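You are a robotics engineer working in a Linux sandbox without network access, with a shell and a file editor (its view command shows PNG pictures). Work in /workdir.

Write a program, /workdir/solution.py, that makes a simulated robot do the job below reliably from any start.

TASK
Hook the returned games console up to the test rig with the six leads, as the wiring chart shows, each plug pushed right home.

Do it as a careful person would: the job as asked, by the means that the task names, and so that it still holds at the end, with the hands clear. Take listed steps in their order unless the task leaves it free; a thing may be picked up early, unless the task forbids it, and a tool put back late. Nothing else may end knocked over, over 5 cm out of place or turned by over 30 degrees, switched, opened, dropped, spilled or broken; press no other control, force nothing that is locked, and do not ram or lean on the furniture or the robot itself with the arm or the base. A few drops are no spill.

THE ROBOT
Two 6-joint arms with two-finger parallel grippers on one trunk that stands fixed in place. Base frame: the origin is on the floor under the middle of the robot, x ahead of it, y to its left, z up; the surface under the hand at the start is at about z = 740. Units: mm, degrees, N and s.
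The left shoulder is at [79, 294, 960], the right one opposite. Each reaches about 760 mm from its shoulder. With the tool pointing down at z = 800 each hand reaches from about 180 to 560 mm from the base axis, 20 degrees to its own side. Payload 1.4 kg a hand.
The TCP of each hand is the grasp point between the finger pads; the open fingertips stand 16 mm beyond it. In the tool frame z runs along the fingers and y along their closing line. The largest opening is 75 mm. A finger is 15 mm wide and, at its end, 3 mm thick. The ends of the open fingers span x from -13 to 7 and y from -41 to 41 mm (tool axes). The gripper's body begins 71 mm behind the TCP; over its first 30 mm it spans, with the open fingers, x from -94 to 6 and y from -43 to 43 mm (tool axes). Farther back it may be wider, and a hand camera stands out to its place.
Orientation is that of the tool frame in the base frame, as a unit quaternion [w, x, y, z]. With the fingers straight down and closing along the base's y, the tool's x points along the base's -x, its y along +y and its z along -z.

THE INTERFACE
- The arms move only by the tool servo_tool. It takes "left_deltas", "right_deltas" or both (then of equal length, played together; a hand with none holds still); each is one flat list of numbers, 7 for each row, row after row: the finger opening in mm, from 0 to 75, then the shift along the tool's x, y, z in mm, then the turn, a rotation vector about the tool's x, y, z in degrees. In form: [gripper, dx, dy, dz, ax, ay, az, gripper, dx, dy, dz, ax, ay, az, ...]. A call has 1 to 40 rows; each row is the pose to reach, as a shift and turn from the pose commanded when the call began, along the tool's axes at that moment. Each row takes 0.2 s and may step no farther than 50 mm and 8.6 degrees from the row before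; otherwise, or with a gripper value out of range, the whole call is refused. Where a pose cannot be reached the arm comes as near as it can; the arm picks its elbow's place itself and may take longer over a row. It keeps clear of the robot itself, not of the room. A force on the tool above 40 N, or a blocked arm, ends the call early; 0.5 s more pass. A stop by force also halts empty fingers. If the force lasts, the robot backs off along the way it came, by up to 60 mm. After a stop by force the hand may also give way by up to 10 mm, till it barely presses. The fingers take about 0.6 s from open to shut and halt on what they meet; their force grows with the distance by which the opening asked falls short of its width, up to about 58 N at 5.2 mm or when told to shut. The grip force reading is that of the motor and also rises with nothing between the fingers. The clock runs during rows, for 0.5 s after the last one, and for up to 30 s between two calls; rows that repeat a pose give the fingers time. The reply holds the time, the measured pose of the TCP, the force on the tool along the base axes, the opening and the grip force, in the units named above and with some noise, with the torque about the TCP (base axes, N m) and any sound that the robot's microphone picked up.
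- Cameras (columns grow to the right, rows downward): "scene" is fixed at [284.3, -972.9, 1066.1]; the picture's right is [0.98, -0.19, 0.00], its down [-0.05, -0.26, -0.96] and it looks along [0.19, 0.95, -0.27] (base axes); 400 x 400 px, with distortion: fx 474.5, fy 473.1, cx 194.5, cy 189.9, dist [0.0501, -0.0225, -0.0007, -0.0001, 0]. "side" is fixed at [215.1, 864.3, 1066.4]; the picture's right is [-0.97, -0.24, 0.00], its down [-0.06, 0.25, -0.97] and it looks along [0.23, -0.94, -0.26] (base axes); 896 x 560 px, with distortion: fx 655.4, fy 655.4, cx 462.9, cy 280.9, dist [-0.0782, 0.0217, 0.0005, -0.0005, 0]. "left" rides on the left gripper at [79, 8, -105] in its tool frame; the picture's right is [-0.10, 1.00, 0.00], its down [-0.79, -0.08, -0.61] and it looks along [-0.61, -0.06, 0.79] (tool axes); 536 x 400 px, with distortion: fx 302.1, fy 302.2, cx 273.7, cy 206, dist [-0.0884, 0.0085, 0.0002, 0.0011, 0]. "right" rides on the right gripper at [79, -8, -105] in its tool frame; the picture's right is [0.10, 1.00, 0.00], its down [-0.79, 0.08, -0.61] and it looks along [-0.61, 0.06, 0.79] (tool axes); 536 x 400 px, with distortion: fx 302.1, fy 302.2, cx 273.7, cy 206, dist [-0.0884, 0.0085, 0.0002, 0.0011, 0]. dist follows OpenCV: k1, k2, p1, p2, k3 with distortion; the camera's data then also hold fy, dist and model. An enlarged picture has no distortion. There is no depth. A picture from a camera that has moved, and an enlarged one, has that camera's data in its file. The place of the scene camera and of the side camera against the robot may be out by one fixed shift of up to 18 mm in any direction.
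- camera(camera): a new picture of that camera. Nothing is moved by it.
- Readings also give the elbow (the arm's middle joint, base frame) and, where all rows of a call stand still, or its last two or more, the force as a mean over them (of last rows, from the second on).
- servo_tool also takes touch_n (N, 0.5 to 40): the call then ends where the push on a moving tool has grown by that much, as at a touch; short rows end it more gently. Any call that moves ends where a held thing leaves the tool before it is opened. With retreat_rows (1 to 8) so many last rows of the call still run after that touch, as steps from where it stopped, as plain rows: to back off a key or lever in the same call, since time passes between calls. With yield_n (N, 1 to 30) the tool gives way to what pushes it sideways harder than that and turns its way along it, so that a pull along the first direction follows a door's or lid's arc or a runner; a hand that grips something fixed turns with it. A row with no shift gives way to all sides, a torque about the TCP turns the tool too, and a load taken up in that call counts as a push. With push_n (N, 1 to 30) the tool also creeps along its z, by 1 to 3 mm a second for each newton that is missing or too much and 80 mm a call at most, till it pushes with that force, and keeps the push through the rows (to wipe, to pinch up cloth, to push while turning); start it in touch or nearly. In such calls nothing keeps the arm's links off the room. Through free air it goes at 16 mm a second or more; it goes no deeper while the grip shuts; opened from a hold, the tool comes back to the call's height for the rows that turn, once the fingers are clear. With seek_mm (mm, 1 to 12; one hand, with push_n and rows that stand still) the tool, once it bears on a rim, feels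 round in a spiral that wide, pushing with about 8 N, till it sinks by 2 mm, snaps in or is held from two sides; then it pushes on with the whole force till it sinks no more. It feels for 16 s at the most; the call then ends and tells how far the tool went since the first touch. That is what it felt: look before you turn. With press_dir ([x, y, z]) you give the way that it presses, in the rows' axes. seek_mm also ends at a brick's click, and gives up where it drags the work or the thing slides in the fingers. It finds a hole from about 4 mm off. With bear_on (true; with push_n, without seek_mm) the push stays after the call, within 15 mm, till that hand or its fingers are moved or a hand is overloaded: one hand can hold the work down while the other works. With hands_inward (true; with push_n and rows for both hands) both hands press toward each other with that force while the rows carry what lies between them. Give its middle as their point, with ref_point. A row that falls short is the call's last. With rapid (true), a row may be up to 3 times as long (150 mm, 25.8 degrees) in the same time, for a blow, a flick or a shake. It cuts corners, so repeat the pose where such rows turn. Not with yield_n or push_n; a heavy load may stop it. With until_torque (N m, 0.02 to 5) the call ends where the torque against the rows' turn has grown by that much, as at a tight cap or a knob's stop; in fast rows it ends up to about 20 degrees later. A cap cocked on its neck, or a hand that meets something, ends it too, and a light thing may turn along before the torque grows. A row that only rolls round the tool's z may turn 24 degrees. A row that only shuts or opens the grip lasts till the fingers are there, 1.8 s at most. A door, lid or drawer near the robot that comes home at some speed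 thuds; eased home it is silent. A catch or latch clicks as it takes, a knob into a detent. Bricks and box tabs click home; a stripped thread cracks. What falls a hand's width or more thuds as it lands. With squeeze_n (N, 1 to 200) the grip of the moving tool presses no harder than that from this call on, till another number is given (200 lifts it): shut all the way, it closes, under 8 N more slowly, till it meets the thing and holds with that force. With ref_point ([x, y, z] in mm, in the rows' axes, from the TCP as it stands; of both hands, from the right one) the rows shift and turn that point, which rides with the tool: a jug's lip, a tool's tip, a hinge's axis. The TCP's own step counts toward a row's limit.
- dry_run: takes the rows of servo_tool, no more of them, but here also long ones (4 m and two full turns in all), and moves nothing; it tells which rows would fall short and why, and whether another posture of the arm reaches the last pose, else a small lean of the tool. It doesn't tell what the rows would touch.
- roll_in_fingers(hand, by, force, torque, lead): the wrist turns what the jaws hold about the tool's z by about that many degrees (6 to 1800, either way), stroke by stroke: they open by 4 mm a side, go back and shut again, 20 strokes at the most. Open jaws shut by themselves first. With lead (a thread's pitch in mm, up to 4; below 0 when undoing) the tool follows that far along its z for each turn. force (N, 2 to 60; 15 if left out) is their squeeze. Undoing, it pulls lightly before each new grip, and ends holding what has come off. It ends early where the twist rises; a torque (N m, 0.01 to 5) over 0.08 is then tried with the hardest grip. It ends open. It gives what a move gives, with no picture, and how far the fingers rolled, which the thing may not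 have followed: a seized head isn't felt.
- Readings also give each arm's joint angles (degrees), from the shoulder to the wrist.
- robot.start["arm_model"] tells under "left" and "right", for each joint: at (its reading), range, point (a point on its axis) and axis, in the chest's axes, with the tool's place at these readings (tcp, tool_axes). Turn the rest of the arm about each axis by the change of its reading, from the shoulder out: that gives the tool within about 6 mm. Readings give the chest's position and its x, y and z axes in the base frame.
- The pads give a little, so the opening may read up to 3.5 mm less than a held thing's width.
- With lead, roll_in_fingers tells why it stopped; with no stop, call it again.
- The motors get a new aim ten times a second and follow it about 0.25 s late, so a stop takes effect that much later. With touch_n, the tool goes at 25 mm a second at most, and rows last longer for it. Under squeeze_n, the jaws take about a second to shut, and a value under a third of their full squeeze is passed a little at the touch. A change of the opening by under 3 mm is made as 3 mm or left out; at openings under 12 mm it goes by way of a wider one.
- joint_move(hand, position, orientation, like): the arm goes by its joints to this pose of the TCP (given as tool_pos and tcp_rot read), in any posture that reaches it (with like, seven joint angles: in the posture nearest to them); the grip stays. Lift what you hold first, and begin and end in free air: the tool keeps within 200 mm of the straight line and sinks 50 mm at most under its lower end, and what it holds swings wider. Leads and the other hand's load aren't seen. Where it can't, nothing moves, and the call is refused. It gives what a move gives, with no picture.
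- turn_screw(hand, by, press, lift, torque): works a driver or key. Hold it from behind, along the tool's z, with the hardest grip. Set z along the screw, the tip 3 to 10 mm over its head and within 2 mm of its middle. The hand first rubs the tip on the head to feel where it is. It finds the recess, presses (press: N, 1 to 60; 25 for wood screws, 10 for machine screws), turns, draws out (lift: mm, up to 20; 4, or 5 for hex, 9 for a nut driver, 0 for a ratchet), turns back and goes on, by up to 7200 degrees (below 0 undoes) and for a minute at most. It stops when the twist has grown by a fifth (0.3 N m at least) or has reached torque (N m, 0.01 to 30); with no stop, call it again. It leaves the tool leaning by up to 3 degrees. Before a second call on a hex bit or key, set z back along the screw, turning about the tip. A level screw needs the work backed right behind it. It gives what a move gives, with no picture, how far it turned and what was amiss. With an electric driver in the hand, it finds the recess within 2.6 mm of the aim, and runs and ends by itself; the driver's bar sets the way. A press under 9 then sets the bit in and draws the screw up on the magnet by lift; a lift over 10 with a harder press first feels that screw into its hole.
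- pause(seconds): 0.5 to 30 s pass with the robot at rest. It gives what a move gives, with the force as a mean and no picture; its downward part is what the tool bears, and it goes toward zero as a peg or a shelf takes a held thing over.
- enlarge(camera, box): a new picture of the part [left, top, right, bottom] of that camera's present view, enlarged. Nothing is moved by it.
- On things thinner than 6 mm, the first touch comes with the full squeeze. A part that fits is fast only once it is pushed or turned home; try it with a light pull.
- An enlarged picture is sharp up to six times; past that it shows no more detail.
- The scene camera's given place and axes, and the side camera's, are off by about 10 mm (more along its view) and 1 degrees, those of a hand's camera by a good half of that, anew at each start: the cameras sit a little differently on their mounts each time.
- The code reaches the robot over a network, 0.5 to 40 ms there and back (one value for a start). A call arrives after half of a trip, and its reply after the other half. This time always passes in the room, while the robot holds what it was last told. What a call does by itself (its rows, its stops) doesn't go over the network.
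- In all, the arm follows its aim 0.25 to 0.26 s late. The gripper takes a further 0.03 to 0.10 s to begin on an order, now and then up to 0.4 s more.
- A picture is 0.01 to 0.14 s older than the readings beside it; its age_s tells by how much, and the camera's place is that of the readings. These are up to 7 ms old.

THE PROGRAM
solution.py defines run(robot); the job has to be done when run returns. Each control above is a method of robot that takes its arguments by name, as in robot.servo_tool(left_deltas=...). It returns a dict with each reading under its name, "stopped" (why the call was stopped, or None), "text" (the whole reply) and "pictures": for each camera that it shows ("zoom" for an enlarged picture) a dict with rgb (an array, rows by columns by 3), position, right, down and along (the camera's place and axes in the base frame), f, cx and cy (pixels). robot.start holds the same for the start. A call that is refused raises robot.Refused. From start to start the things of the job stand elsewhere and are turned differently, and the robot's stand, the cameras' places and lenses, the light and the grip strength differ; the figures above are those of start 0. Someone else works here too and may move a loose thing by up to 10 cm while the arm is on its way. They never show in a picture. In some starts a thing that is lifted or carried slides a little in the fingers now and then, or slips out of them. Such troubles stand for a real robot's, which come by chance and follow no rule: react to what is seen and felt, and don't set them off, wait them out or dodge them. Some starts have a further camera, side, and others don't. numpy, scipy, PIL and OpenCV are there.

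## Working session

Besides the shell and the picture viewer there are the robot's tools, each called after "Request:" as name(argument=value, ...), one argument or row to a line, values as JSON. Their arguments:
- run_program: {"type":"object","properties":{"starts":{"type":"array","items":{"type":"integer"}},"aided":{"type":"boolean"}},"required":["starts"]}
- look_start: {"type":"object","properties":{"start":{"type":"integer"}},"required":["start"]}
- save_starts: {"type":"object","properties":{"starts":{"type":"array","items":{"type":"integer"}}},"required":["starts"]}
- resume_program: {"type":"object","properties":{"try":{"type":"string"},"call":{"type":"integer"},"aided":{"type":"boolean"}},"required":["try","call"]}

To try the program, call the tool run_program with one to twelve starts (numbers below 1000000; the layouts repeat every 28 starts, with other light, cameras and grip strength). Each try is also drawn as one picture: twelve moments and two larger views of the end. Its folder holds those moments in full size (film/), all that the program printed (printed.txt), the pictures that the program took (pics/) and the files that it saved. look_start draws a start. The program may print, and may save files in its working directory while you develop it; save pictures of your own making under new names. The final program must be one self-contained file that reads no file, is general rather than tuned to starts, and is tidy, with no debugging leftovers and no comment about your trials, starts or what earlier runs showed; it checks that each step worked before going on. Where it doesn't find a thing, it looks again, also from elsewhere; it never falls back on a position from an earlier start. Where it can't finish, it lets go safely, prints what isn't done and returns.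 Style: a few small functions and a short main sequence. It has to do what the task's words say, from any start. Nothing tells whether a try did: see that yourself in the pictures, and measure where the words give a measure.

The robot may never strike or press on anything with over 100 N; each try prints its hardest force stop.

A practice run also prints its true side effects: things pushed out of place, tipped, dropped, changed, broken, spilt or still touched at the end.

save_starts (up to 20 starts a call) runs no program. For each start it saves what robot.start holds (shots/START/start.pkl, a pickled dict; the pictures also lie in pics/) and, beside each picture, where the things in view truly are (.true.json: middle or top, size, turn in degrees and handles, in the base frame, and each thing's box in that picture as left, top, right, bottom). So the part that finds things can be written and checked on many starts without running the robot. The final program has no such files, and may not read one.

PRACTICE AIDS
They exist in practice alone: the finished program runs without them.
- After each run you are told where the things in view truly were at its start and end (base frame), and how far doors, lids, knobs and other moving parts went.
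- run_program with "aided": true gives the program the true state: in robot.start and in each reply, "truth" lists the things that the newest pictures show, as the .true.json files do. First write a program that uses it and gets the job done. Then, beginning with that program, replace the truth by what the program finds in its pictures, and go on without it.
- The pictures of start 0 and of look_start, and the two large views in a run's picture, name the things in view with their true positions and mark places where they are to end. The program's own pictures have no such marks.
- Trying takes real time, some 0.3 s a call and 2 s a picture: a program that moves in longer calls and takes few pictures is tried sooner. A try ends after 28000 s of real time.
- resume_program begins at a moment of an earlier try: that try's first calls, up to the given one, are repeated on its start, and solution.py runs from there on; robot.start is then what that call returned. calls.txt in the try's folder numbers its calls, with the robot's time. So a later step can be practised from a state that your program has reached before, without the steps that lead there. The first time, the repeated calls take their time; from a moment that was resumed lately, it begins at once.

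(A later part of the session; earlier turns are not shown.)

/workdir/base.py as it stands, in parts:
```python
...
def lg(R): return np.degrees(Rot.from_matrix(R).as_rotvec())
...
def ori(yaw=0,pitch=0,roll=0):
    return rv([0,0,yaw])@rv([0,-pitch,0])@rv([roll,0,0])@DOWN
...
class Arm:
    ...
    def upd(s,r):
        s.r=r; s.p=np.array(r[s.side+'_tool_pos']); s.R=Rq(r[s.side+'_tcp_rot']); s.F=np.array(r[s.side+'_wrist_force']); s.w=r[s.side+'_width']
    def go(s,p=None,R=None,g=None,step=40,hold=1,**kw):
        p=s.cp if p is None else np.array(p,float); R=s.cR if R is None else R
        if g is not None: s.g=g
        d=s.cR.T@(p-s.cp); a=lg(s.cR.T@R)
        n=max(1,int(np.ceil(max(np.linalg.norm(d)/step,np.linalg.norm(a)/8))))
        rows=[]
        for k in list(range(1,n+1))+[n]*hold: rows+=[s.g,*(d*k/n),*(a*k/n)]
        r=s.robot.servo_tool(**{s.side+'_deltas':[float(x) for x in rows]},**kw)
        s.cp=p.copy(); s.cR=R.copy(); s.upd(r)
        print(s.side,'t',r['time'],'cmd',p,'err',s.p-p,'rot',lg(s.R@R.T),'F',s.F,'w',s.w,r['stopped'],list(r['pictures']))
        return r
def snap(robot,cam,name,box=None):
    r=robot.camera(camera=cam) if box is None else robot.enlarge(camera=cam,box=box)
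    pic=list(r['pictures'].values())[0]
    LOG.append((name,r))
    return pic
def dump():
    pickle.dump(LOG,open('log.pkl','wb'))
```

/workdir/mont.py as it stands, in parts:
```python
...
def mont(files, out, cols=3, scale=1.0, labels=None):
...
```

View /workdir/tmp/a.png

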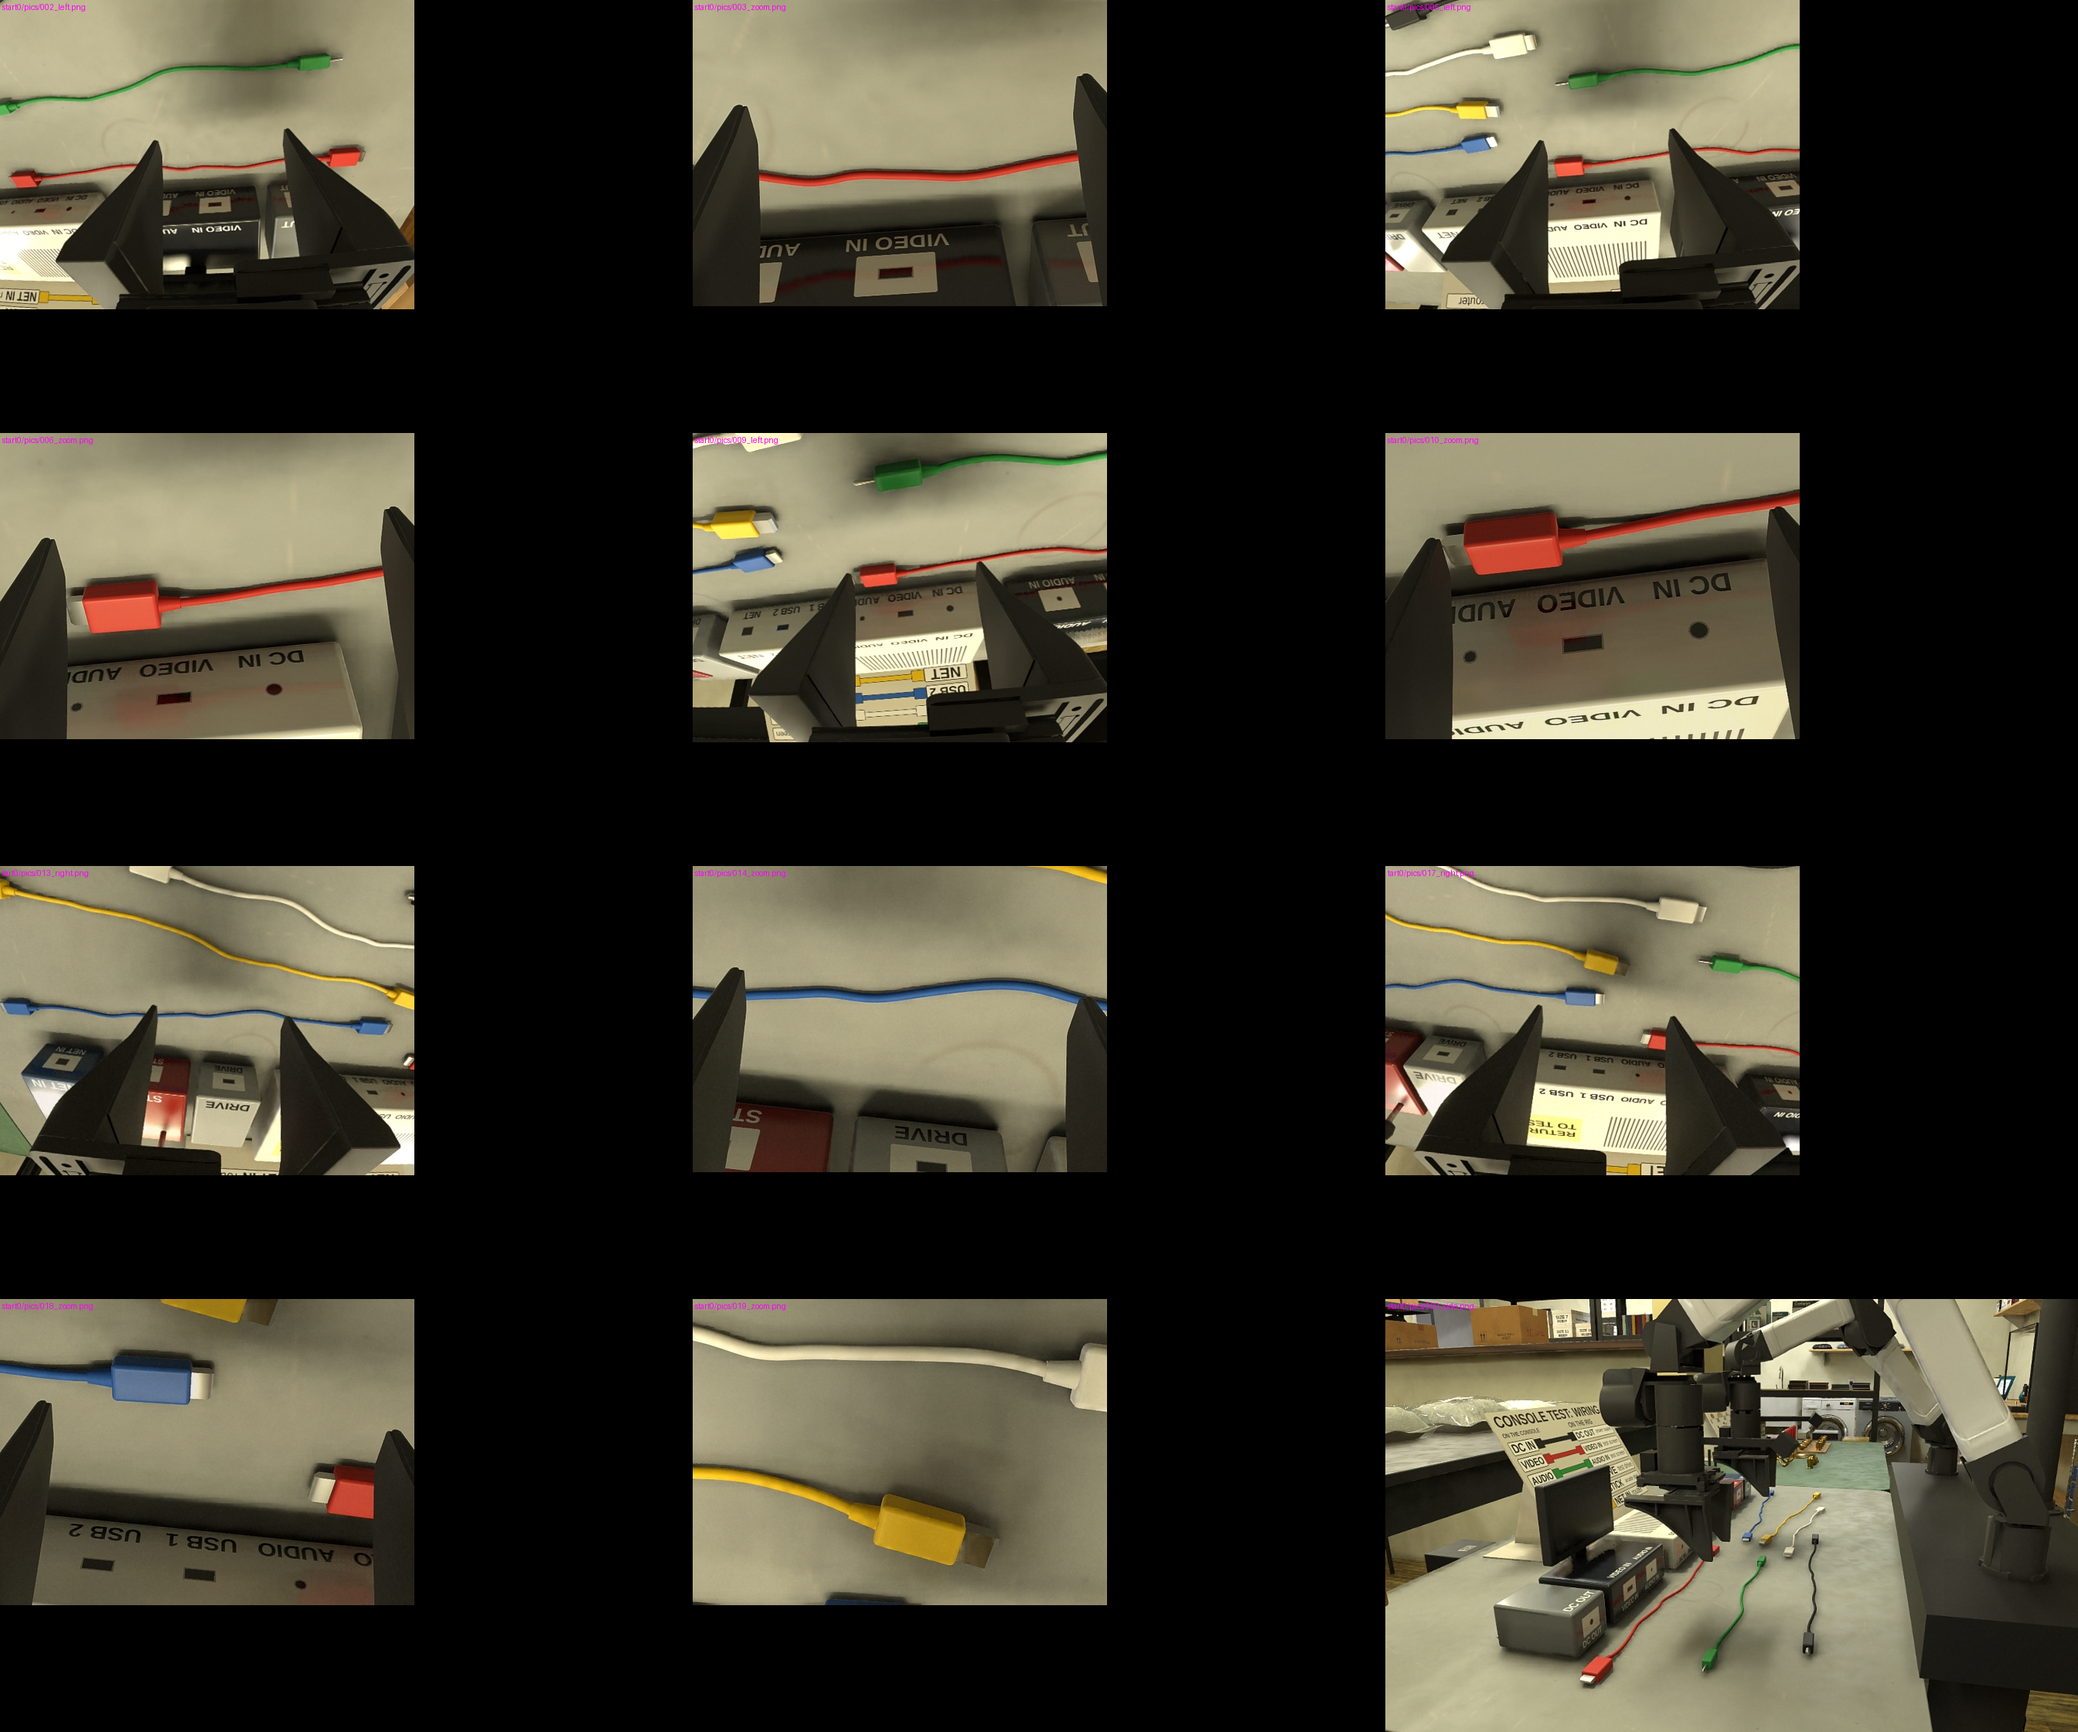

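```bash
cd /workdir; cat > e2.py <<'EOF'
def proj(pic,P):
    d=np.array(P,float)-pic['position']; z=d@pic['along']
    return np.array([pic['cx']+pic['f']*(d@pic['right'])/z, pic['cy']+pic['f']*(d@pic['down'])/z])
def zoomat(robot,cam,P,half,name):
    pic=robot.start['pictures'][cam]; u=proj(pic,P); h=half*pic['f']/np.linalg.norm(np.array(P)-pic['position'])
    return snap(robot,cam,name,[int(u[0]-h*1.4),int(u[1]-h),int(u[0]+h*1.4),int(u[1]+h)])
def run(robot):
    L=Arm(robot,'left'); R=Arm(robot,'right')
    for y in [440,360,280,200,120,40,-40]:
        L.go([440,y,850],ori(0,15)); snap(robot,'left','s'); snap(robot,'left','z',[150,60,400,250])
    for y,yaw in [(0,25),(100,-25),(200,25),(300,-25),(400,25),(460,-25)]:
        L.go([420,y,900],ori(yaw,0)); snap(robot,'left','s'); snap(robot,'left','z',[150,100,400,290])
    L.go([400,400,880],ori(0,0),g=12); zoomat(robot,'side',[420,400,940],110,'hand'); snap(robot,'left','closed')
    L.go([400,400,880],ori(90,0),g=12); zoomat(robot,'side',[400,400,940],110,'hand')
    L.go([400,400,880],ori(-75,0),g=75); zoomat(robot,'side',[400,400,940],110,'hand')
    L.go([350,400,900],ori(0,0),g=75)
    for y in [40,-40,-120,-200,-280,-360,-440]:
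        R.go([440,y,850],ori(0,15)); snap(robot,'right','s'); snap(robot,'right','z',[150,60,400,250])
    for y,yaw in [(-460,25),(-400,-25),(-300,25),(-200,-25),(-100,25),(0,-25)]:
        R.go([420,y,900],ori(yaw,0)); snap(robot,'right','s'); snap(robot,'right','z',[150,100,400,290])
    dump()
EOF
cat base.py e2.py > solution.py
```

```text
(no output)
```

Request:
run_program(
  starts=[0],
)

```text
start 0: the program ran to its end; ended at 57 s after 86 calls; force stops 0; side effects: none; picture: runs/004_start0/film.png
truly, at the start (base frame, mm): black lead middle [297.0, 97.0, 742.0]; black plug middle [279.0, 305.0, 746.0], turned 5.0 degrees; black plug middle [314.0, -110.0, 746.0], turned -175.0 degrees; red lead middle [497.0, 212.0, 742.0]; red plug middle [499.0, 419.0, 746.0], turned -1.0 degrees; red plug middle [495.0, 4.0, 746.0], turned 179.0 degrees; green lead middle [389.0, 202.0, 743.0]; green plug middle [384.0, 370.0, 746.0], turned 1.0 degrees; green plug middle [393.0, 34.0, 746.0], turned -179.0 degrees; white lead middle [349.0, -189.0, 742.0]; white plug middle [354.0, -26.0, 745.0], turned 1.0 degrees; white plug middle [327.0, -351.0, 745.0], turned 169.0 degrees; blue lead middle [467.0, -307.0, 742.0]; blue plug middle [451.0, -99.0, 745.0], turned 4.0 degrees; blue plug middle [483.0, -515.0, 745.0], turned -176.0 degrees; yellow lead middle [384.0, -291.0, 742.0]
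truly, at the end (base frame, mm): black lead middle [297.0, 97.0, 742.0]; black plug middle [279.0, 305.0, 746.0], turned 5.0 degrees; black plug middle [314.0, -110.0, 746.0], turned -175.0 degrees; red lead middle [497.0, 212.0, 742.0]; red plug middle [499.0, 419.0, 746.0], turned -1.0 degrees; red plug middle [495.0, 4.0, 746.0], turned 179.0 degrees; green lead middle [389.0, 202.0, 743.0]; green plug middle [384.0, 370.0, 746.0], turned 1.0 degrees; green plug middle [393.0, 34.0, 746.0], turned -179.0 degrees; white lead middle [349.0, -189.0, 742.0]; white plug middle [354.0, -26.0, 745.0], turned 1.0 degrees; white plug middle [327.0, -351.0, 745.0], turned 169.0 degrees; blue lead middle [467.0, -307.0, 742.0]; blue plug middle [451.0, -99.0, 745.0], turned 4.0 degrees; blue plug middle [483.0, -515.0, 745.0], turned -176.0 degrees; yellow lead middle [384.0, -291.0, 742.0]
 err [-2.   0.1 -6.7] rot [ 1.1  0.5 -0.5] F [-3.7  3.6 -1.7] w 75.0 None []
left t 12.9 cmd [420. 100. 900.] err [-0.8 -0.9 -5.2] rot [0.6 0.6 0. ] F [ 5.  -3.5  0.8] w 75.0 None []
left t 15.1 cmd [420. 200. 900.] err [ 0.5 -0.6 -4. ] rot [ 0.4  0.7 -0.5] F [ 2.2 -0.3  0.1] w 75.0 None []
left t 17.2 cmd [420. 300. 900.] err [ 0.2 -0.9 -3.4] rot [0.2 0.5 0.2] F [ 5.4 -0.7  1.4] w 75.0 None []
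left t 19.4 cmd [420. 400. 900.] err [-0.6 -0.1  1.8] rot [ 0.4 -0.3 -0.8] F [-4.1 -0.8 -0.7] w 75.0 None []
left t 21.6 cmd [420. 460. 900.] err [ 0.7 -0.2  2.2] rot [ 0.4 -0.3  0.3] F [ 0.2 -0.4  1.1] w 75.0 None []
left t 23.1 cmd [400. 400. 880.] err [-1.2  3.7 -4.1] rot [ 0.   0.9 -0.2] F [4.4 1.2 0.1] w 12.6 None []
left t 26.3 cmd [400. 400. 880.] err [ 0.5 -1.8 -2.7] rot [ 0.   0.6 -0.6] F [ 3.6  0.8 -0.4] w 12.6 None []
left t 31.2 cmd [400. 400. 880.] err [-0.2  2.7 -3.3] rot [-0.1  0.6  0.8] F [0.8 1.8 0.3] w 74.8 None []
left t 33.9 cmd [350. 400. 900.] err [ 1.9  0.3 -1.3] rot [ 0.2  0.1 -0.6] F [-2.2 -1.7  0. ] w 74.8 None []
right t 37.8 cmd [440.  40. 850.] err [ 1.2 -0.1  3.1] rot [ 0.6 -0.3  0.1] F [3.3 4.6 1.4] w 75.0 None []
right t 38.9 cmd [440. -40. 850.] err [-0.1  1.4 -2.8] rot [-0.6  0.2 -0.2] F [ 5.1  3.3 -0.7] w 75.0 None []
right t 40.0 cmd [ 440. -120.  850.] err [ 1.7 -0.5 -4.4] rot [-0.5  0.4 -0.3] F [ 3.2  1.3 -0.1] w 75.0 None []
right t 41.2 cmd [ 440. -200.  850.] err [-0.3  0.4 -4.5] rot [-0.4  0.5 -0.3] F [ 4.6  0.8 -0.2] w 75.0 None []
right t 42.3 cmd [ 440. -280.  850.] err [-1.4 -0.1 -5.6] rot [-0.3  0.6 -0.3] F [ 4.1  1.5 -1.1] w 75.0 None []
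right t 43.5 cmd [ 440. -360.  850.] err [-3.1  0.9 -4.6] rot [-0.2  0.3 -0.3] F [-1.4  1.6 -0.7] w 75.0 None []
right t 44.6 cmd [ 440. -440.  850.] err [-2.2  0.   1.6] rot [-0.4 -0.4 -0.3] F [-3.3  1.8  0.1] w 75.0 None []
right t 46.1 cmd [ 420. -460.  900.] err [-2.7 -0.4  1. ] rot [ 0.1 -0.6 -0.6] F [-5.2  0.2 -1.6] w 75.0 None []
right t 48.2 cmd [ 420. -400.  900.] err [-0.3 -0.5 -3.6] rot [0.3 0.8 0.4] F [ 4.3 -2.6 -0.4] w 75.0 None []
right t 50.4 cmd [ 420. -300.  900.] err [ 0.2 -0.3 -3.8] rot [ 0.1  0.5 -0.8] F [ 4.  -0.1  0.8] w 75.0 None []
right t 52.5 cmd [ 420. -200.  900.] err [ 0.6 -1.5  1.6] rot [ 0.1 -0.4  0. ] F [-0.3 -0.2  0.4] w 75.0 None []
right t 54.8 cmd [ 420. -100.  900.] err [ 1.3 -0.6  3. ] rot [ 0.2 -0.4 -0.6] F [-5.6 -4.6 -0.9] w 75.0 None []
right t 56.9 cmd [420.   0. 900.] err [ 2.1 -1.8  4. ] rot [ 0.3 -0.4  0.4] F [-6.6 -4.6 -2.6] w 75.0 None []
```

```bash
cd /workdir; ls runs; cat > lg.py <<'EOF'
import pickle,glob,sys
def load(n):
    d=glob.glob(f'/workdir/runs/{int(n):03d}_*')[0]
    return [(a,r,list(r['pictures'].values())[0] if r['pictures'] else None) for a,r in pickle.load(open(d+'/log.pkl','rb'))]
EOF
python3 -c "
from lg import *; from mont import mont
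import os
n=sorted(os.listdir('runs'))[-1][:3]
L=load(n)
mont([p['rgb'] for a,r,p in L if a in('hand','closed')],'tmp/a.png',2,1)
"
```

```text
003_start0
004_start0
```

View /workdir/tmp/a.png

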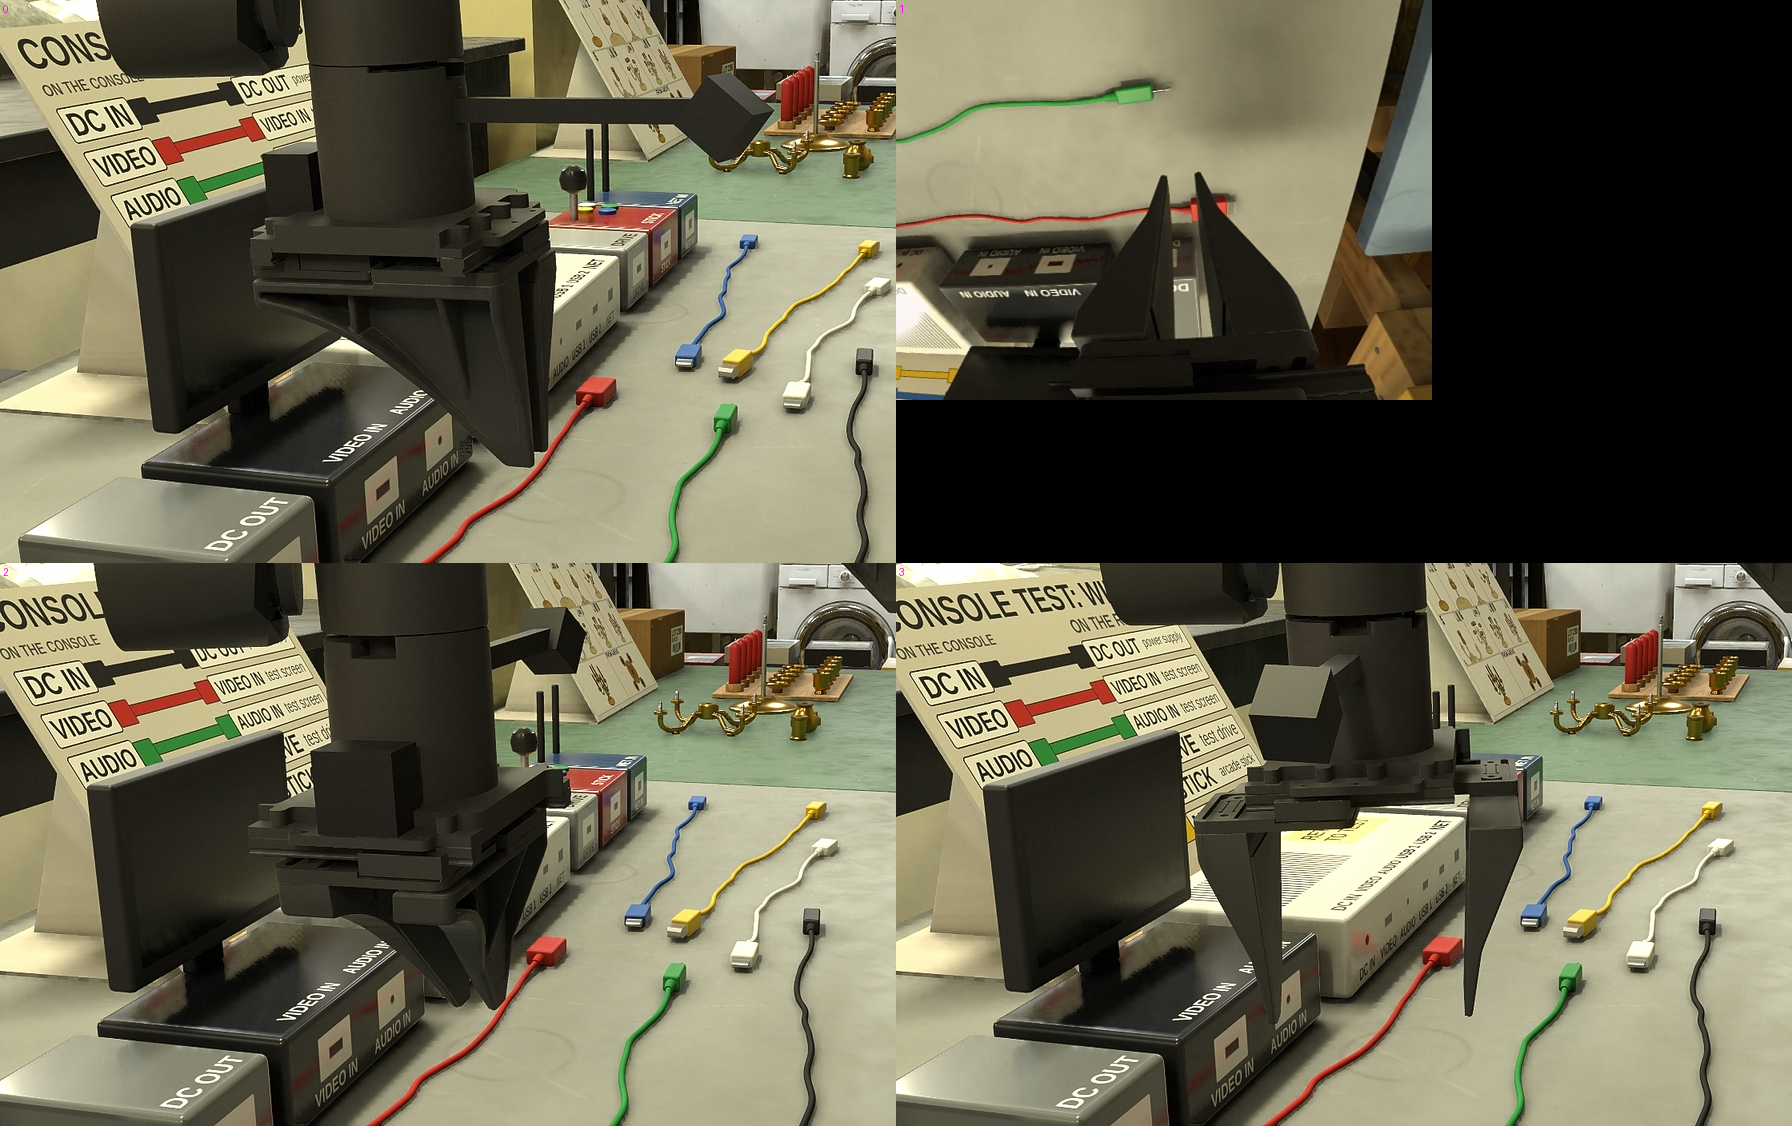

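```bash
cd /workdir; cat > ba.py <<'EOF'
import numpy as np, cv2, pickle, sys
from lg import load
from scipy.spatial.transform import Rotation as Rot
from scipy.optimize import least_squares
from scipy.sparse import lil_matrix
np.set_printoptions(precision=2,suppress=True,linewidth=170)
def norm(p,uv):
    K=np.array([[p['f'],0,p['cx']],[0,p.get('fy',p['f']),p['cy']],[0,0,1.]])
    return cv2.undistortPoints(np.asarray(uv,float).reshape(-1,1,2),K,np.array(p.get('dist',np.zeros(5)),float)).reshape(-1,2)
def axes(p):
    M=np.array([p['right'],p['down'],p['along']]).T; u,_,v=np.linalg.svd(M); return u@v
if __name__=='__main__':
    L=[(a,r,p) for a,r,p in load(4) if a in 'sz']
    views=[(L[i][2],L[i+1][2]) for i in range(0,len(L),2)]
    sift=cv2.SIFT_create(3000,contrastThreshold=0.015,enable_precise_upscale=True)
    F=[]
    for s,z in views:
        N=[];D=[];W=[]
        for p in (s,z):
            g=cv2.cvtColor(p['rgb'],cv2.COLOR_RGB2GRAY); g=(255*(g/255.)**0.6).astype(np.uint8)
            k,d=sift.detectAndCompute(g,None)
            n=norm(p,[x.pt for x in k]); N.append(n);D.append(d);W.append(np.full(len(n),p['f']))
        N=np.vstack(N);D=np.vstack(D);W=np.hstack(W)
        R=axes(s); ray=np.c_[N,np.ones(len(N))]@R.T; P=s['position']+ray*((765-s['position'][2])/ray[:,2])[:,None]
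        ok=(ray[:,2]<0)&(P[:,0]<720)
        F.append((N[ok],D[ok],W[ok],P[ok]))
    pairs=[]
    for i in range(len(F)):
        for j in range(i):
            a,b=F[i],F[j]
            dd=np.sqrt(np.maximum(0,(a[1]**2).sum(1)[:,None]+(b[1]**2).sum(1)[None]-2*a[1]@b[1].T))
            dd[np.linalg.norm(a[3][:,None]-b[3][None],axis=2)>60]=1e4
            m=dd.argmin(1); best=dd[np.arange(len(m)),m]
            d2=dd.copy(); d2[np.linalg.norm(b[0][m][:,None]-b[0][None],axis=2)<0.006]=1e4
            ok=(best<0.75*d2.min(1))&(best<280)&(np.linalg.norm(a[0]-b[0][m],axis=1)>0.02)
            ia=np.where(ok)[0]; ib=m[ok]
            if len(ia)<15: continue
            E,inl=cv2.findEssentialMat(a[0][ia],b[0][ib],np.eye(3),cv2.RANSAC,0.999,1.0/400)
            inl=inl.ravel()>0
            if inl.sum()>=14: pairs+=[(i,x,j,y) for x,y in zip(ia[inl],ib[inl])]
    print(len(pairs))
    I=np.array([p[0] for p in pairs]);J=np.array([p[2] for p in pairs])
    A=np.array([[*F[p[0]][0][p[1]],1] for p in pairs]);B=np.array([[*F[p[2]][0][p[3]],1] for p in pairs])
    R0=np.array([axes(s) for s,z in views]);P0=np.array([s['position'] for s,z in views])
    def un(x):
        x=x.reshape(-1,6); return Rot.from_rotvec(x[:,3:]/200).as_matrix()@R0,P0+x[:,:3]
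    def tri(x):
        R,P=un(x); a=np.einsum('nij,nj->ni',R[I],A);b=np.einsum('nij,nj->ni',R[J],B)
        a/=np.linalg.norm(a,axis=1)[:,None];b/=np.linalg.norm(b,axis=1)[:,None]
        t=P[J]-P[I]; n=np.cross(a,b); nn=(n*n).sum(1)+1e-9
        sa=(np.cross(t,b)*n).sum(1)/nn; sb=(np.cross(t,a)*n).sum(1)/nn
        return a,b,t,n,P[I]+a*sa[:,None],sa
    def res(x):
        a,b,t,n,X,sa=tri(x)
        e=(t*n).sum(1)/np.sqrt((np.cross(t,a)**2).sum(1)+(np.cross(t,b)**2).sum(1))*500
        return np.r_[e,x*0.03]
    x=np.zeros(6*len(views))
    for fs in (8,2,0.5,0.3):
        x=least_squares(res,x,loss='cauchy',f_scale=fs,max_nfev=30).x; e=res(x)[:len(I)]; print(np.median(abs(e)),(abs(e)<1).mean())
    R,P=un(x); X=tri(x)[4][abs(e)<0.7]
    print(np.bincount(np.r_[I,J][np.r_[abs(e),abs(e)]<1]))
    print(np.c_[x.reshape(-1,6)[:,:3],np.degrees(x.reshape(-1,6)[:,3:]/200)])
    pickle.dump((views,R,P,X),open('tmp/ba.pkl','wb'))
    im=np.full((900,1800,3),255,np.uint8)
    for p in X:
        cv2.circle(im,(int(900-p[1]*1.8),int(500-(p[0]-480)*1.8)),1,(0,0,0),-1)
        if p[0]<600: cv2.circle(im,(int(900-p[1]*1.8),int(880-(p[2]-720)*1.8)),1,(255,0,0),-1)
    cv2.imwrite('tmp/a.png',im[::1,::1])
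EOF
time python3 ba.py
```

```text
8509
0.7546242662867936 0.588788341755788
0.5019138901839257 0.714655071101187
0.411479230555833 0.7500293806557763
0.4037767958481657 0.7486191091785168
[ 124  259  348  554  642  902 1045  829  604  451  426  273  108 1023  852  597  320  196  256  208  145  314  356  359  558  991]
[[  1.37  -1.31   5.05  -0.86  -0.8   -1.53]
 [  3.21   2.05   5.48  -0.74  -0.12  -1.69]
 [  1.65   1.77   5.31  -0.01  -0.14  -1.38]
 [ -0.66   2.34   2.87   0.66  -0.63  -1.16]
 [  0.31   3.29   2.2    1.16  -0.31  -1.12]
 [  0.42   3.72  -0.66   1.58  -0.53  -1.05]
 [  1.42   5.55  -2.62   1.89  -0.43  -1.05]
 [  3.1    4.81  -0.46   1.09   0.32  -1.5 ]
 [ -5.72  -0.27  -0.38   1.23  -0.91  -1.12]
 [ -2.3    1.17   1.39   0.21  -0.94  -1.24]
 [ -4.19  -2.27   2.67   0.06  -0.88  -1.3 ]
 [ -1.27  -0.3    3.55  -0.82  -1.56  -1.53]
 [-12.85  -0.84  -5.35  -0.99  -3.75  -1.36]
 [  3.77  -6.07  -4.66  -2.79   0.23   0.54]
 [  4.2   -1.06  -0.14  -3.08   1.6    0.19]
 [  4.47  -3.7   -0.51  -2.13   2.06   1.03]
 [  3.29  -0.45   1.16  -1.94   2.65   0.77]
 [ 22.71  -7.05  18.91  -0.55   8.81   1.77]
 [  4.15  -0.45   2.58  -0.73   3.78   0.86]
 [  1.43   3.62   0.69  -0.95   3.34   0.08]
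 [ -0.72  -3.99  -2.77  -0.14   1.31   0.91]
 [ -2.64   4.19  -1.3   -0.97   2.57   0.65]
 [ -5.91   3.24  -4.19  -1.99  -0.03   0.46]
 [ -2.17  -2.76  -3.12  -1.34   1.73   1.31]
 [ -5.09  -2.47  -8.45  -2.04  -1.85   0.78]
 [ -2.69  -4.23  -7.25  -2.25   0.14   0.91]]
real	1m10.629s
user	1m51.400s
sys	0m0.502s
```

```bash
cd /workdir; cat > o1.py <<'EOF'
import numpy as np,cv2,pickle
from ba import *
views,R,P,X=pickle.load(open('tmp/ba.pkl','rb'))
for y0 in range(-450,450,50):
    m=(X[:,1]>y0)&(X[:,1]<y0+50)
    f=m&(X[:,2]>742)&(X[:,2]<775)&(X[:,0]>515)&(X[:,0]<575); t=m&(X[:,0]>550)&(X[:,0]<640)&(X[:,2]>775)&(X[:,2]<810)
    print(y0,f.sum(),np.percentile(X[f,0],[25,50,75]) if f.sum() else 0,t.sum(),np.median(X[t,2]) if t.sum() else 0)
def ortho(p,R,P,G):
    d=(G-P)@R; n=d[...,:2]/d[...,2:]
    if 'dist' in p:
        r2=(n**2).sum(-1,keepdims=True); n=n*(1+p['dist'][0]*r2+p['dist'][1]*r2**2)
    uv=(n*p['f']+[p['cx'],p['cy']]).astype(np.float32)
    return cv2.remap(p['rgb'],uv[...,0],uv[...,1],cv2.INTER_CUBIC)
y,z=np.meshgrid(np.arange(450,-450,-.5),np.arange(810,730,-.5))
G=np.stack([np.full_like(y,537),y,z],-1)
out=np.vstack([ortho(views[i][0],R[i],P[i],G) for i in (1,3,5,14,16,18)])
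cv2.imwrite('tmp/a.png',(255*(out[...,::-1]/255)**.7).astype(np.uint8))
EOF
python3 o1.py
```

```text
-450 81 [536.98 537.4  538.12] 8 798.7819235820211
-400 99 [536.13 536.86 537.29] 5 800.4596257266918
-350 40 [535.56 537.05 537.82] 0 0
-300 35 [533.22 535.88 539.06] 4 791.1462848085819
-250 106 [531.76 534.74 538.18] 33 789.7211955996281
-200 77 [532.15 533.55 535.03] 0 0
-150 173 [530.99 532.3  533.34] 5 806.4049842096388
-100 316 [530.35 530.93 531.47] 2 805.378246760721
-50 229 [529.21 530.03 530.48] 3 780.9999976513114
0 322 [528.75 529.37 529.9 ] 4 780.923016662151
50 368 [528.03 528.84 529.61] 0 0
100 20 [523.6  531.92 537.21] 3 800.3038633034437
150 148 [535.61 536.33 536.93] 1 777.866163386601
200 127 [536.27 536.86 537.75] 1 809.440497246328
250 135 [536.12 536.97 537.62] 5 808.4063688003582
300 25 [527.08 533.42 538.75] 0 0
350 68 [537.77 538.49 539.24] 0 0
400 2 [542.36 542.68 543.01] 0 0
```

View /workdir/tmp/a.png

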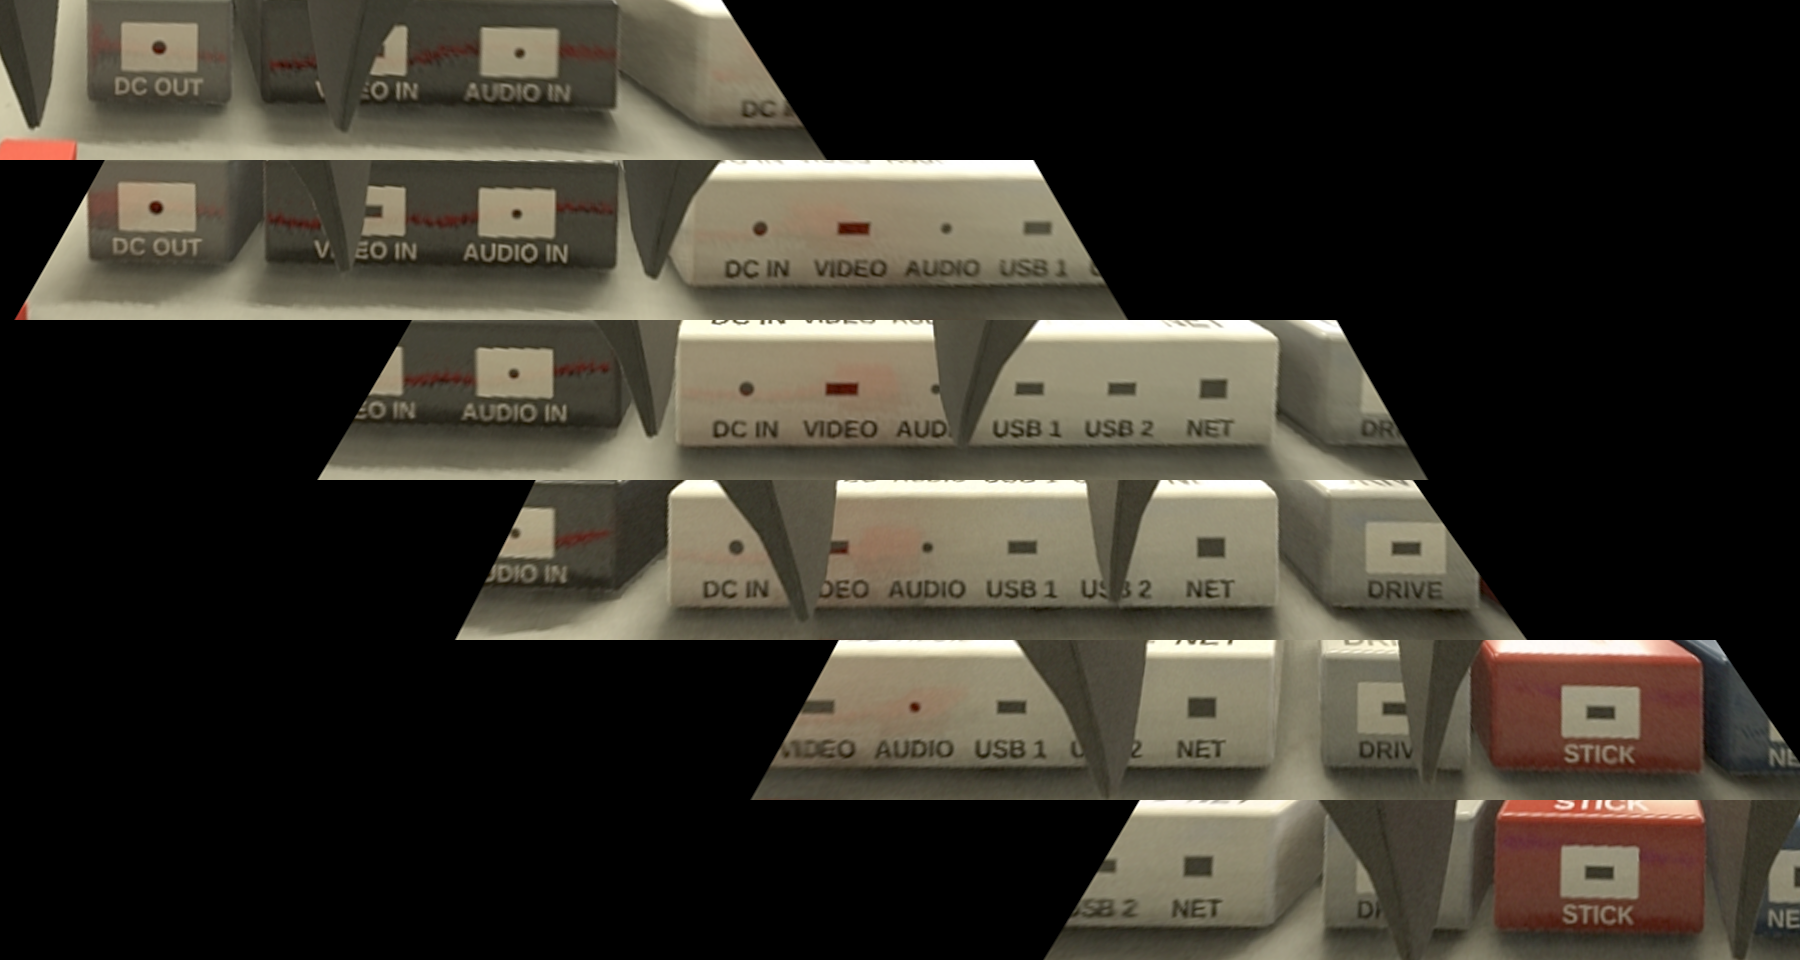

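```bash
cd /workdir; sed -i "s/^        print(s.side,'t'/        if not s.quiet: print(s.side,'t'/; s/s.g=75\$/s.g=75; s.quiet=False/" base.py; cat >> base.py <<'EOF'
def proj(pic,P):
    d=np.array(P,float)-pic['position']; z=d@pic['along']
    return np.array([pic['cx']+pic['f']*(d@pic['right'])/z, pic['cy']+pic['f']*(d@pic['down'])/z])
def ray(pic,u):
    return pic['along']+pic['right']*(u[0]-pic['cx'])/pic['f']+pic['down']*(u[1]-pic['cy'])/pic['f']
def onz(pic,u,z):
    r=ray(pic,u); return pic['position']+r*(z-pic['position'][2])/r[2]
def handcam(A):
    s=1 if A.side=='left' else -1
    return dict(position=A.p+A.R@[79,8*s,-105],right=A.R@[-0.1*s,0.995,0],down=A.R@[-0.786,-0.079*s,-0.612],along=A.R@[-0.61,-0.061*s,0.79],f=302.1,cx=273.7,cy=206)
def zoomat(robot,cam,pic,P,half,name):
    u=proj(pic,P); h=half*pic['f']/np.linalg.norm(np.array(P)-pic['position'])
    return snap(robot,cam,name,[int(u[0]-h*1.34),int(u[1]-h),int(u[0]+h*1.34),int(u[1]+h)])
EOF
cat > e3.py <<'EOF'
def run(robot):
    L=Arm(robot,'left'); L.quiet=True
    L.go([470,270,800],ori(0,25),g=20)
    for ax in (2,1,0):
        p0=L.cp.copy(); out=[]
        for d in [1]*12+[-1]*24+[1]*12:
            e=np.zeros(3); e[ax]=d; L.go(L.cp+e,hold=0); out.append([L.cp[ax]-p0[ax],*(L.p-p0),*lg(L.R@L.cR.T),*L.F,L.r['time']])
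        print(ax); print(np.array(out))
    p0=L.cp.copy()
    for k in range(3):
        L.go(p0+[0,0,30 if k%2 else -15]); L.go(p0); print('plain',L.p-p0)
        for i in range(3):
            L.upd(robot.pause(seconds=2)); print(' wait',L.p-p0)
EOF
cat base.py e3.py > solution.py
```

```text
(no output)
```

Request:
run_program(
  starts=[0],
)

```text
start 0: the program ran to its end; ended at 133 s after 160 calls; force stops 0; side effects: none; picture: runs/005_start0/film.png
truly, at the start (base frame, mm): black lead middle [297.0, 97.0, 742.0]; black plug middle [279.0, 305.0, 746.0], turned 5.0 degrees; black plug middle [314.0, -110.0, 746.0], turned -175.0 degrees; red lead middle [497.0, 212.0, 742.0]; red plug middle [499.0, 419.0, 746.0], turned -1.0 degrees; red plug middle [495.0, 4.0, 746.0], turned 179.0 degrees; green lead middle [389.0, 202.0, 743.0]; green plug middle [384.0, 370.0, 746.0], turned 1.0 degrees; green plug middle [393.0, 34.0, 746.0], turned -179.0 degrees; white lead middle [349.0, -189.0, 742.0]; white plug middle [354.0, -26.0, 745.0], turned 1.0 degrees; white plug middle [327.0, -351.0, 745.0], turned 169.0 degrees; blue lead middle [467.0, -307.0, 742.0]; blue plug middle [451.0, -99.0, 745.0], turned 4.0 degrees; blue plug middle [483.0, -515.0, 745.0], turned -176.0 degrees; yellow lead middle [384.0, -291.0, 742.0]
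truly, at the end (base frame, mm): black lead middle [297.0, 97.0, 742.0]; black plug middle [279.0, 305.0, 746.0], turned 5.0 degrees; black plug middle [314.0, -110.0, 746.0], turned -175.0 degrees; red lead middle [497.0, 212.0, 742.0]; red plug middle [499.0, 419.0, 746.0], turned -1.0 degrees; red plug middle [495.0, 4.0, 746.0], turned 179.0 degrees; green lead middle [389.0, 202.0, 743.0]; green plug middle [384.0, 370.0, 746.0], turned 1.0 degrees; green plug middle [393.0, 34.0, 746.0], turned -179.0 degrees; white lead middle [349.0, -189.0, 742.0]; white plug middle [354.0, -26.0, 745.0], turned 1.0 degrees; white plug middle [327.0, -351.0, 745.0], turned 169.0 degrees; blue lead middle [467.0, -307.0, 742.0]; blue plug middle [451.0, -99.0, 745.0], turned 4.0 degrees; blue plug middle [483.0, -515.0, 745.0], turned -176.0 degrees; yellow lead middle [384.0, -291.0, 742.0]
7  81.9]
 [  7.    9.2  -0.5   1.2  -0.   -0.2   0.2   4.1  -0.7  -0.1  82.6]
 [  6.    7.2  -0.6  -0.5   0.1   0.    0.2   1.8  -1.2   0.7  83.3]
 [  5.    6.   -0.3  -1.4   0.1   0.3   0.2   2.3  -0.1  -0.8  84. ]
 [  4.    4.1  -0.3  -2.5   0.1   0.5   0.2   2.6  -0.6  -0.6  84.7]
 [  3.    2.2  -0.1  -3.9   0.1   0.8   0.2   3.2  -0.8  -1.2  85.4]
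 [  2.    0.8  -0.2  -4.4   0.1   0.8   0.2   2.9  -0.9  -0.5  86.1]
 [  1.    1.2   0.   -3.7   0.1   0.6   0.2   3.7  -0.5  -0.1  86.9]
 [  0.    0.   -0.4  -4.    0.1   0.8   0.2   3.8  -0.9  -1.7  87.6]
 [ -1.   -2.3   0.6  -4.3   0.1   0.8   0.2   5.4  -0.4  -1.9  88.3]
 [ -2.   -3.5  -0.4  -5.2   0.2   0.8   0.2   4.3  -0.7  -1.5  89. ]
 [ -3.   -4.    0.4  -5.    0.1   0.8   0.2   3.5  -0.5  -0.7  89.7]
 [ -4.   -4.5   0.3  -4.4   0.1   0.8   0.2   3.3  -1.   -1.5  90.4]
 [ -5.   -5.4   0.1  -4.8   0.1   0.8   0.1   2.2  -0.1  -1.   91.1]
 [ -6.   -5.8   0.2  -4.2   0.1   0.8   0.1   2.7  -0.3  -1.1  91.8]
 [ -7.   -6.1   0.1  -4.3   0.1   0.8   0.1   5.2  -0.5  -2.8  92.6]
 [ -8.   -6.9   0.1  -3.8   0.1   0.6   0.1   3.3  -0.8  -1.3  93.3]
 [ -9.   -9.1   0.1  -3.5   0.1   0.8   0.1   5.9  -0.7  -1.8  94. ]
 [-10.   -9.5   0.1  -4.    0.1   0.8   0.1   3.6  -0.8  -0.8  94.7]
 [-11.  -11.2   0.5  -3.6   0.1   0.8   0.1   4.6  -0.6  -1.7  95.4]
 [-12.  -12.6   0.2  -3.8   0.1   0.8   0.1   3.7  -0.8  -0.4  96.1]
 [-11.  -12.6   0.1  -3.9   0.1   0.8   0.1   2.7  -0.1  -1.3  96.8]
 [-10.  -12.6   0.   -3.9   0.1   0.8   0.1   0.9   0.   -0.4  97.6]
 [ -9.  -12.6  -0.1  -4.    0.1   0.8   0.1  -0.5  -0.4  -0.8  98.3]
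 [ -8.  -12.5   0.3  -4.    0.1   0.8   0.1  -0.9  -0.5  -0.9  99. ]
 [ -7.  -10.7   0.9  -2.7   0.1   0.5   0.2   0.5  -0.6  -0.1  99.7]
 [ -6.   -9.5   0.2  -2.1   0.1   0.3   0.1  -3.4   0.4   0.2 100.4]
 [ -5.   -7.8   0.9  -1.2   0.1   0.2   0.2  -4.5   0.    0.3 101.1]
 [ -4.   -5.4   0.7   0.7  -0.   -0.2   0.2  -2.7  -0.5   2.3 101.8]
 [ -3.   -4.8   0.5   1.   -0.   -0.3   0.2  -5.   -0.5   0.2 102.5]
 [ -2.   -2.5   0.6   2.6   0.   -0.5   0.4  -3.2  -0.6   1.  103.3]
 [ -1.   -2.5   0.5   2.7  -0.   -0.5   0.2  -2.8   1.1   1.2 104. ]
 [  0.   -0.8   0.7   1.7  -0.   -0.5   0.2  -3.   -0.7  -0.1 104.7]]
plain [-5.7  0.3 -9.7]
 wait [-5.5  0.7 -9.5]
 wait [-5.2  0.7 -9.3]
 wait [-5.1  0.5 -9. ]
plain [ 3.6 -0.3  7.2]
 wait [ 3.4 -0.3  6.9]
 wait [ 3.2 -0.3  6.7]
 wait [3.2 0.1 6.6]
plain [ -6.2   0.1 -10.5]
 wait [ -6.    0.1 -10.2]
 wait [ -5.8   0.1 -10. ]
 wait [-5.6 -0.3 -9.7]
```

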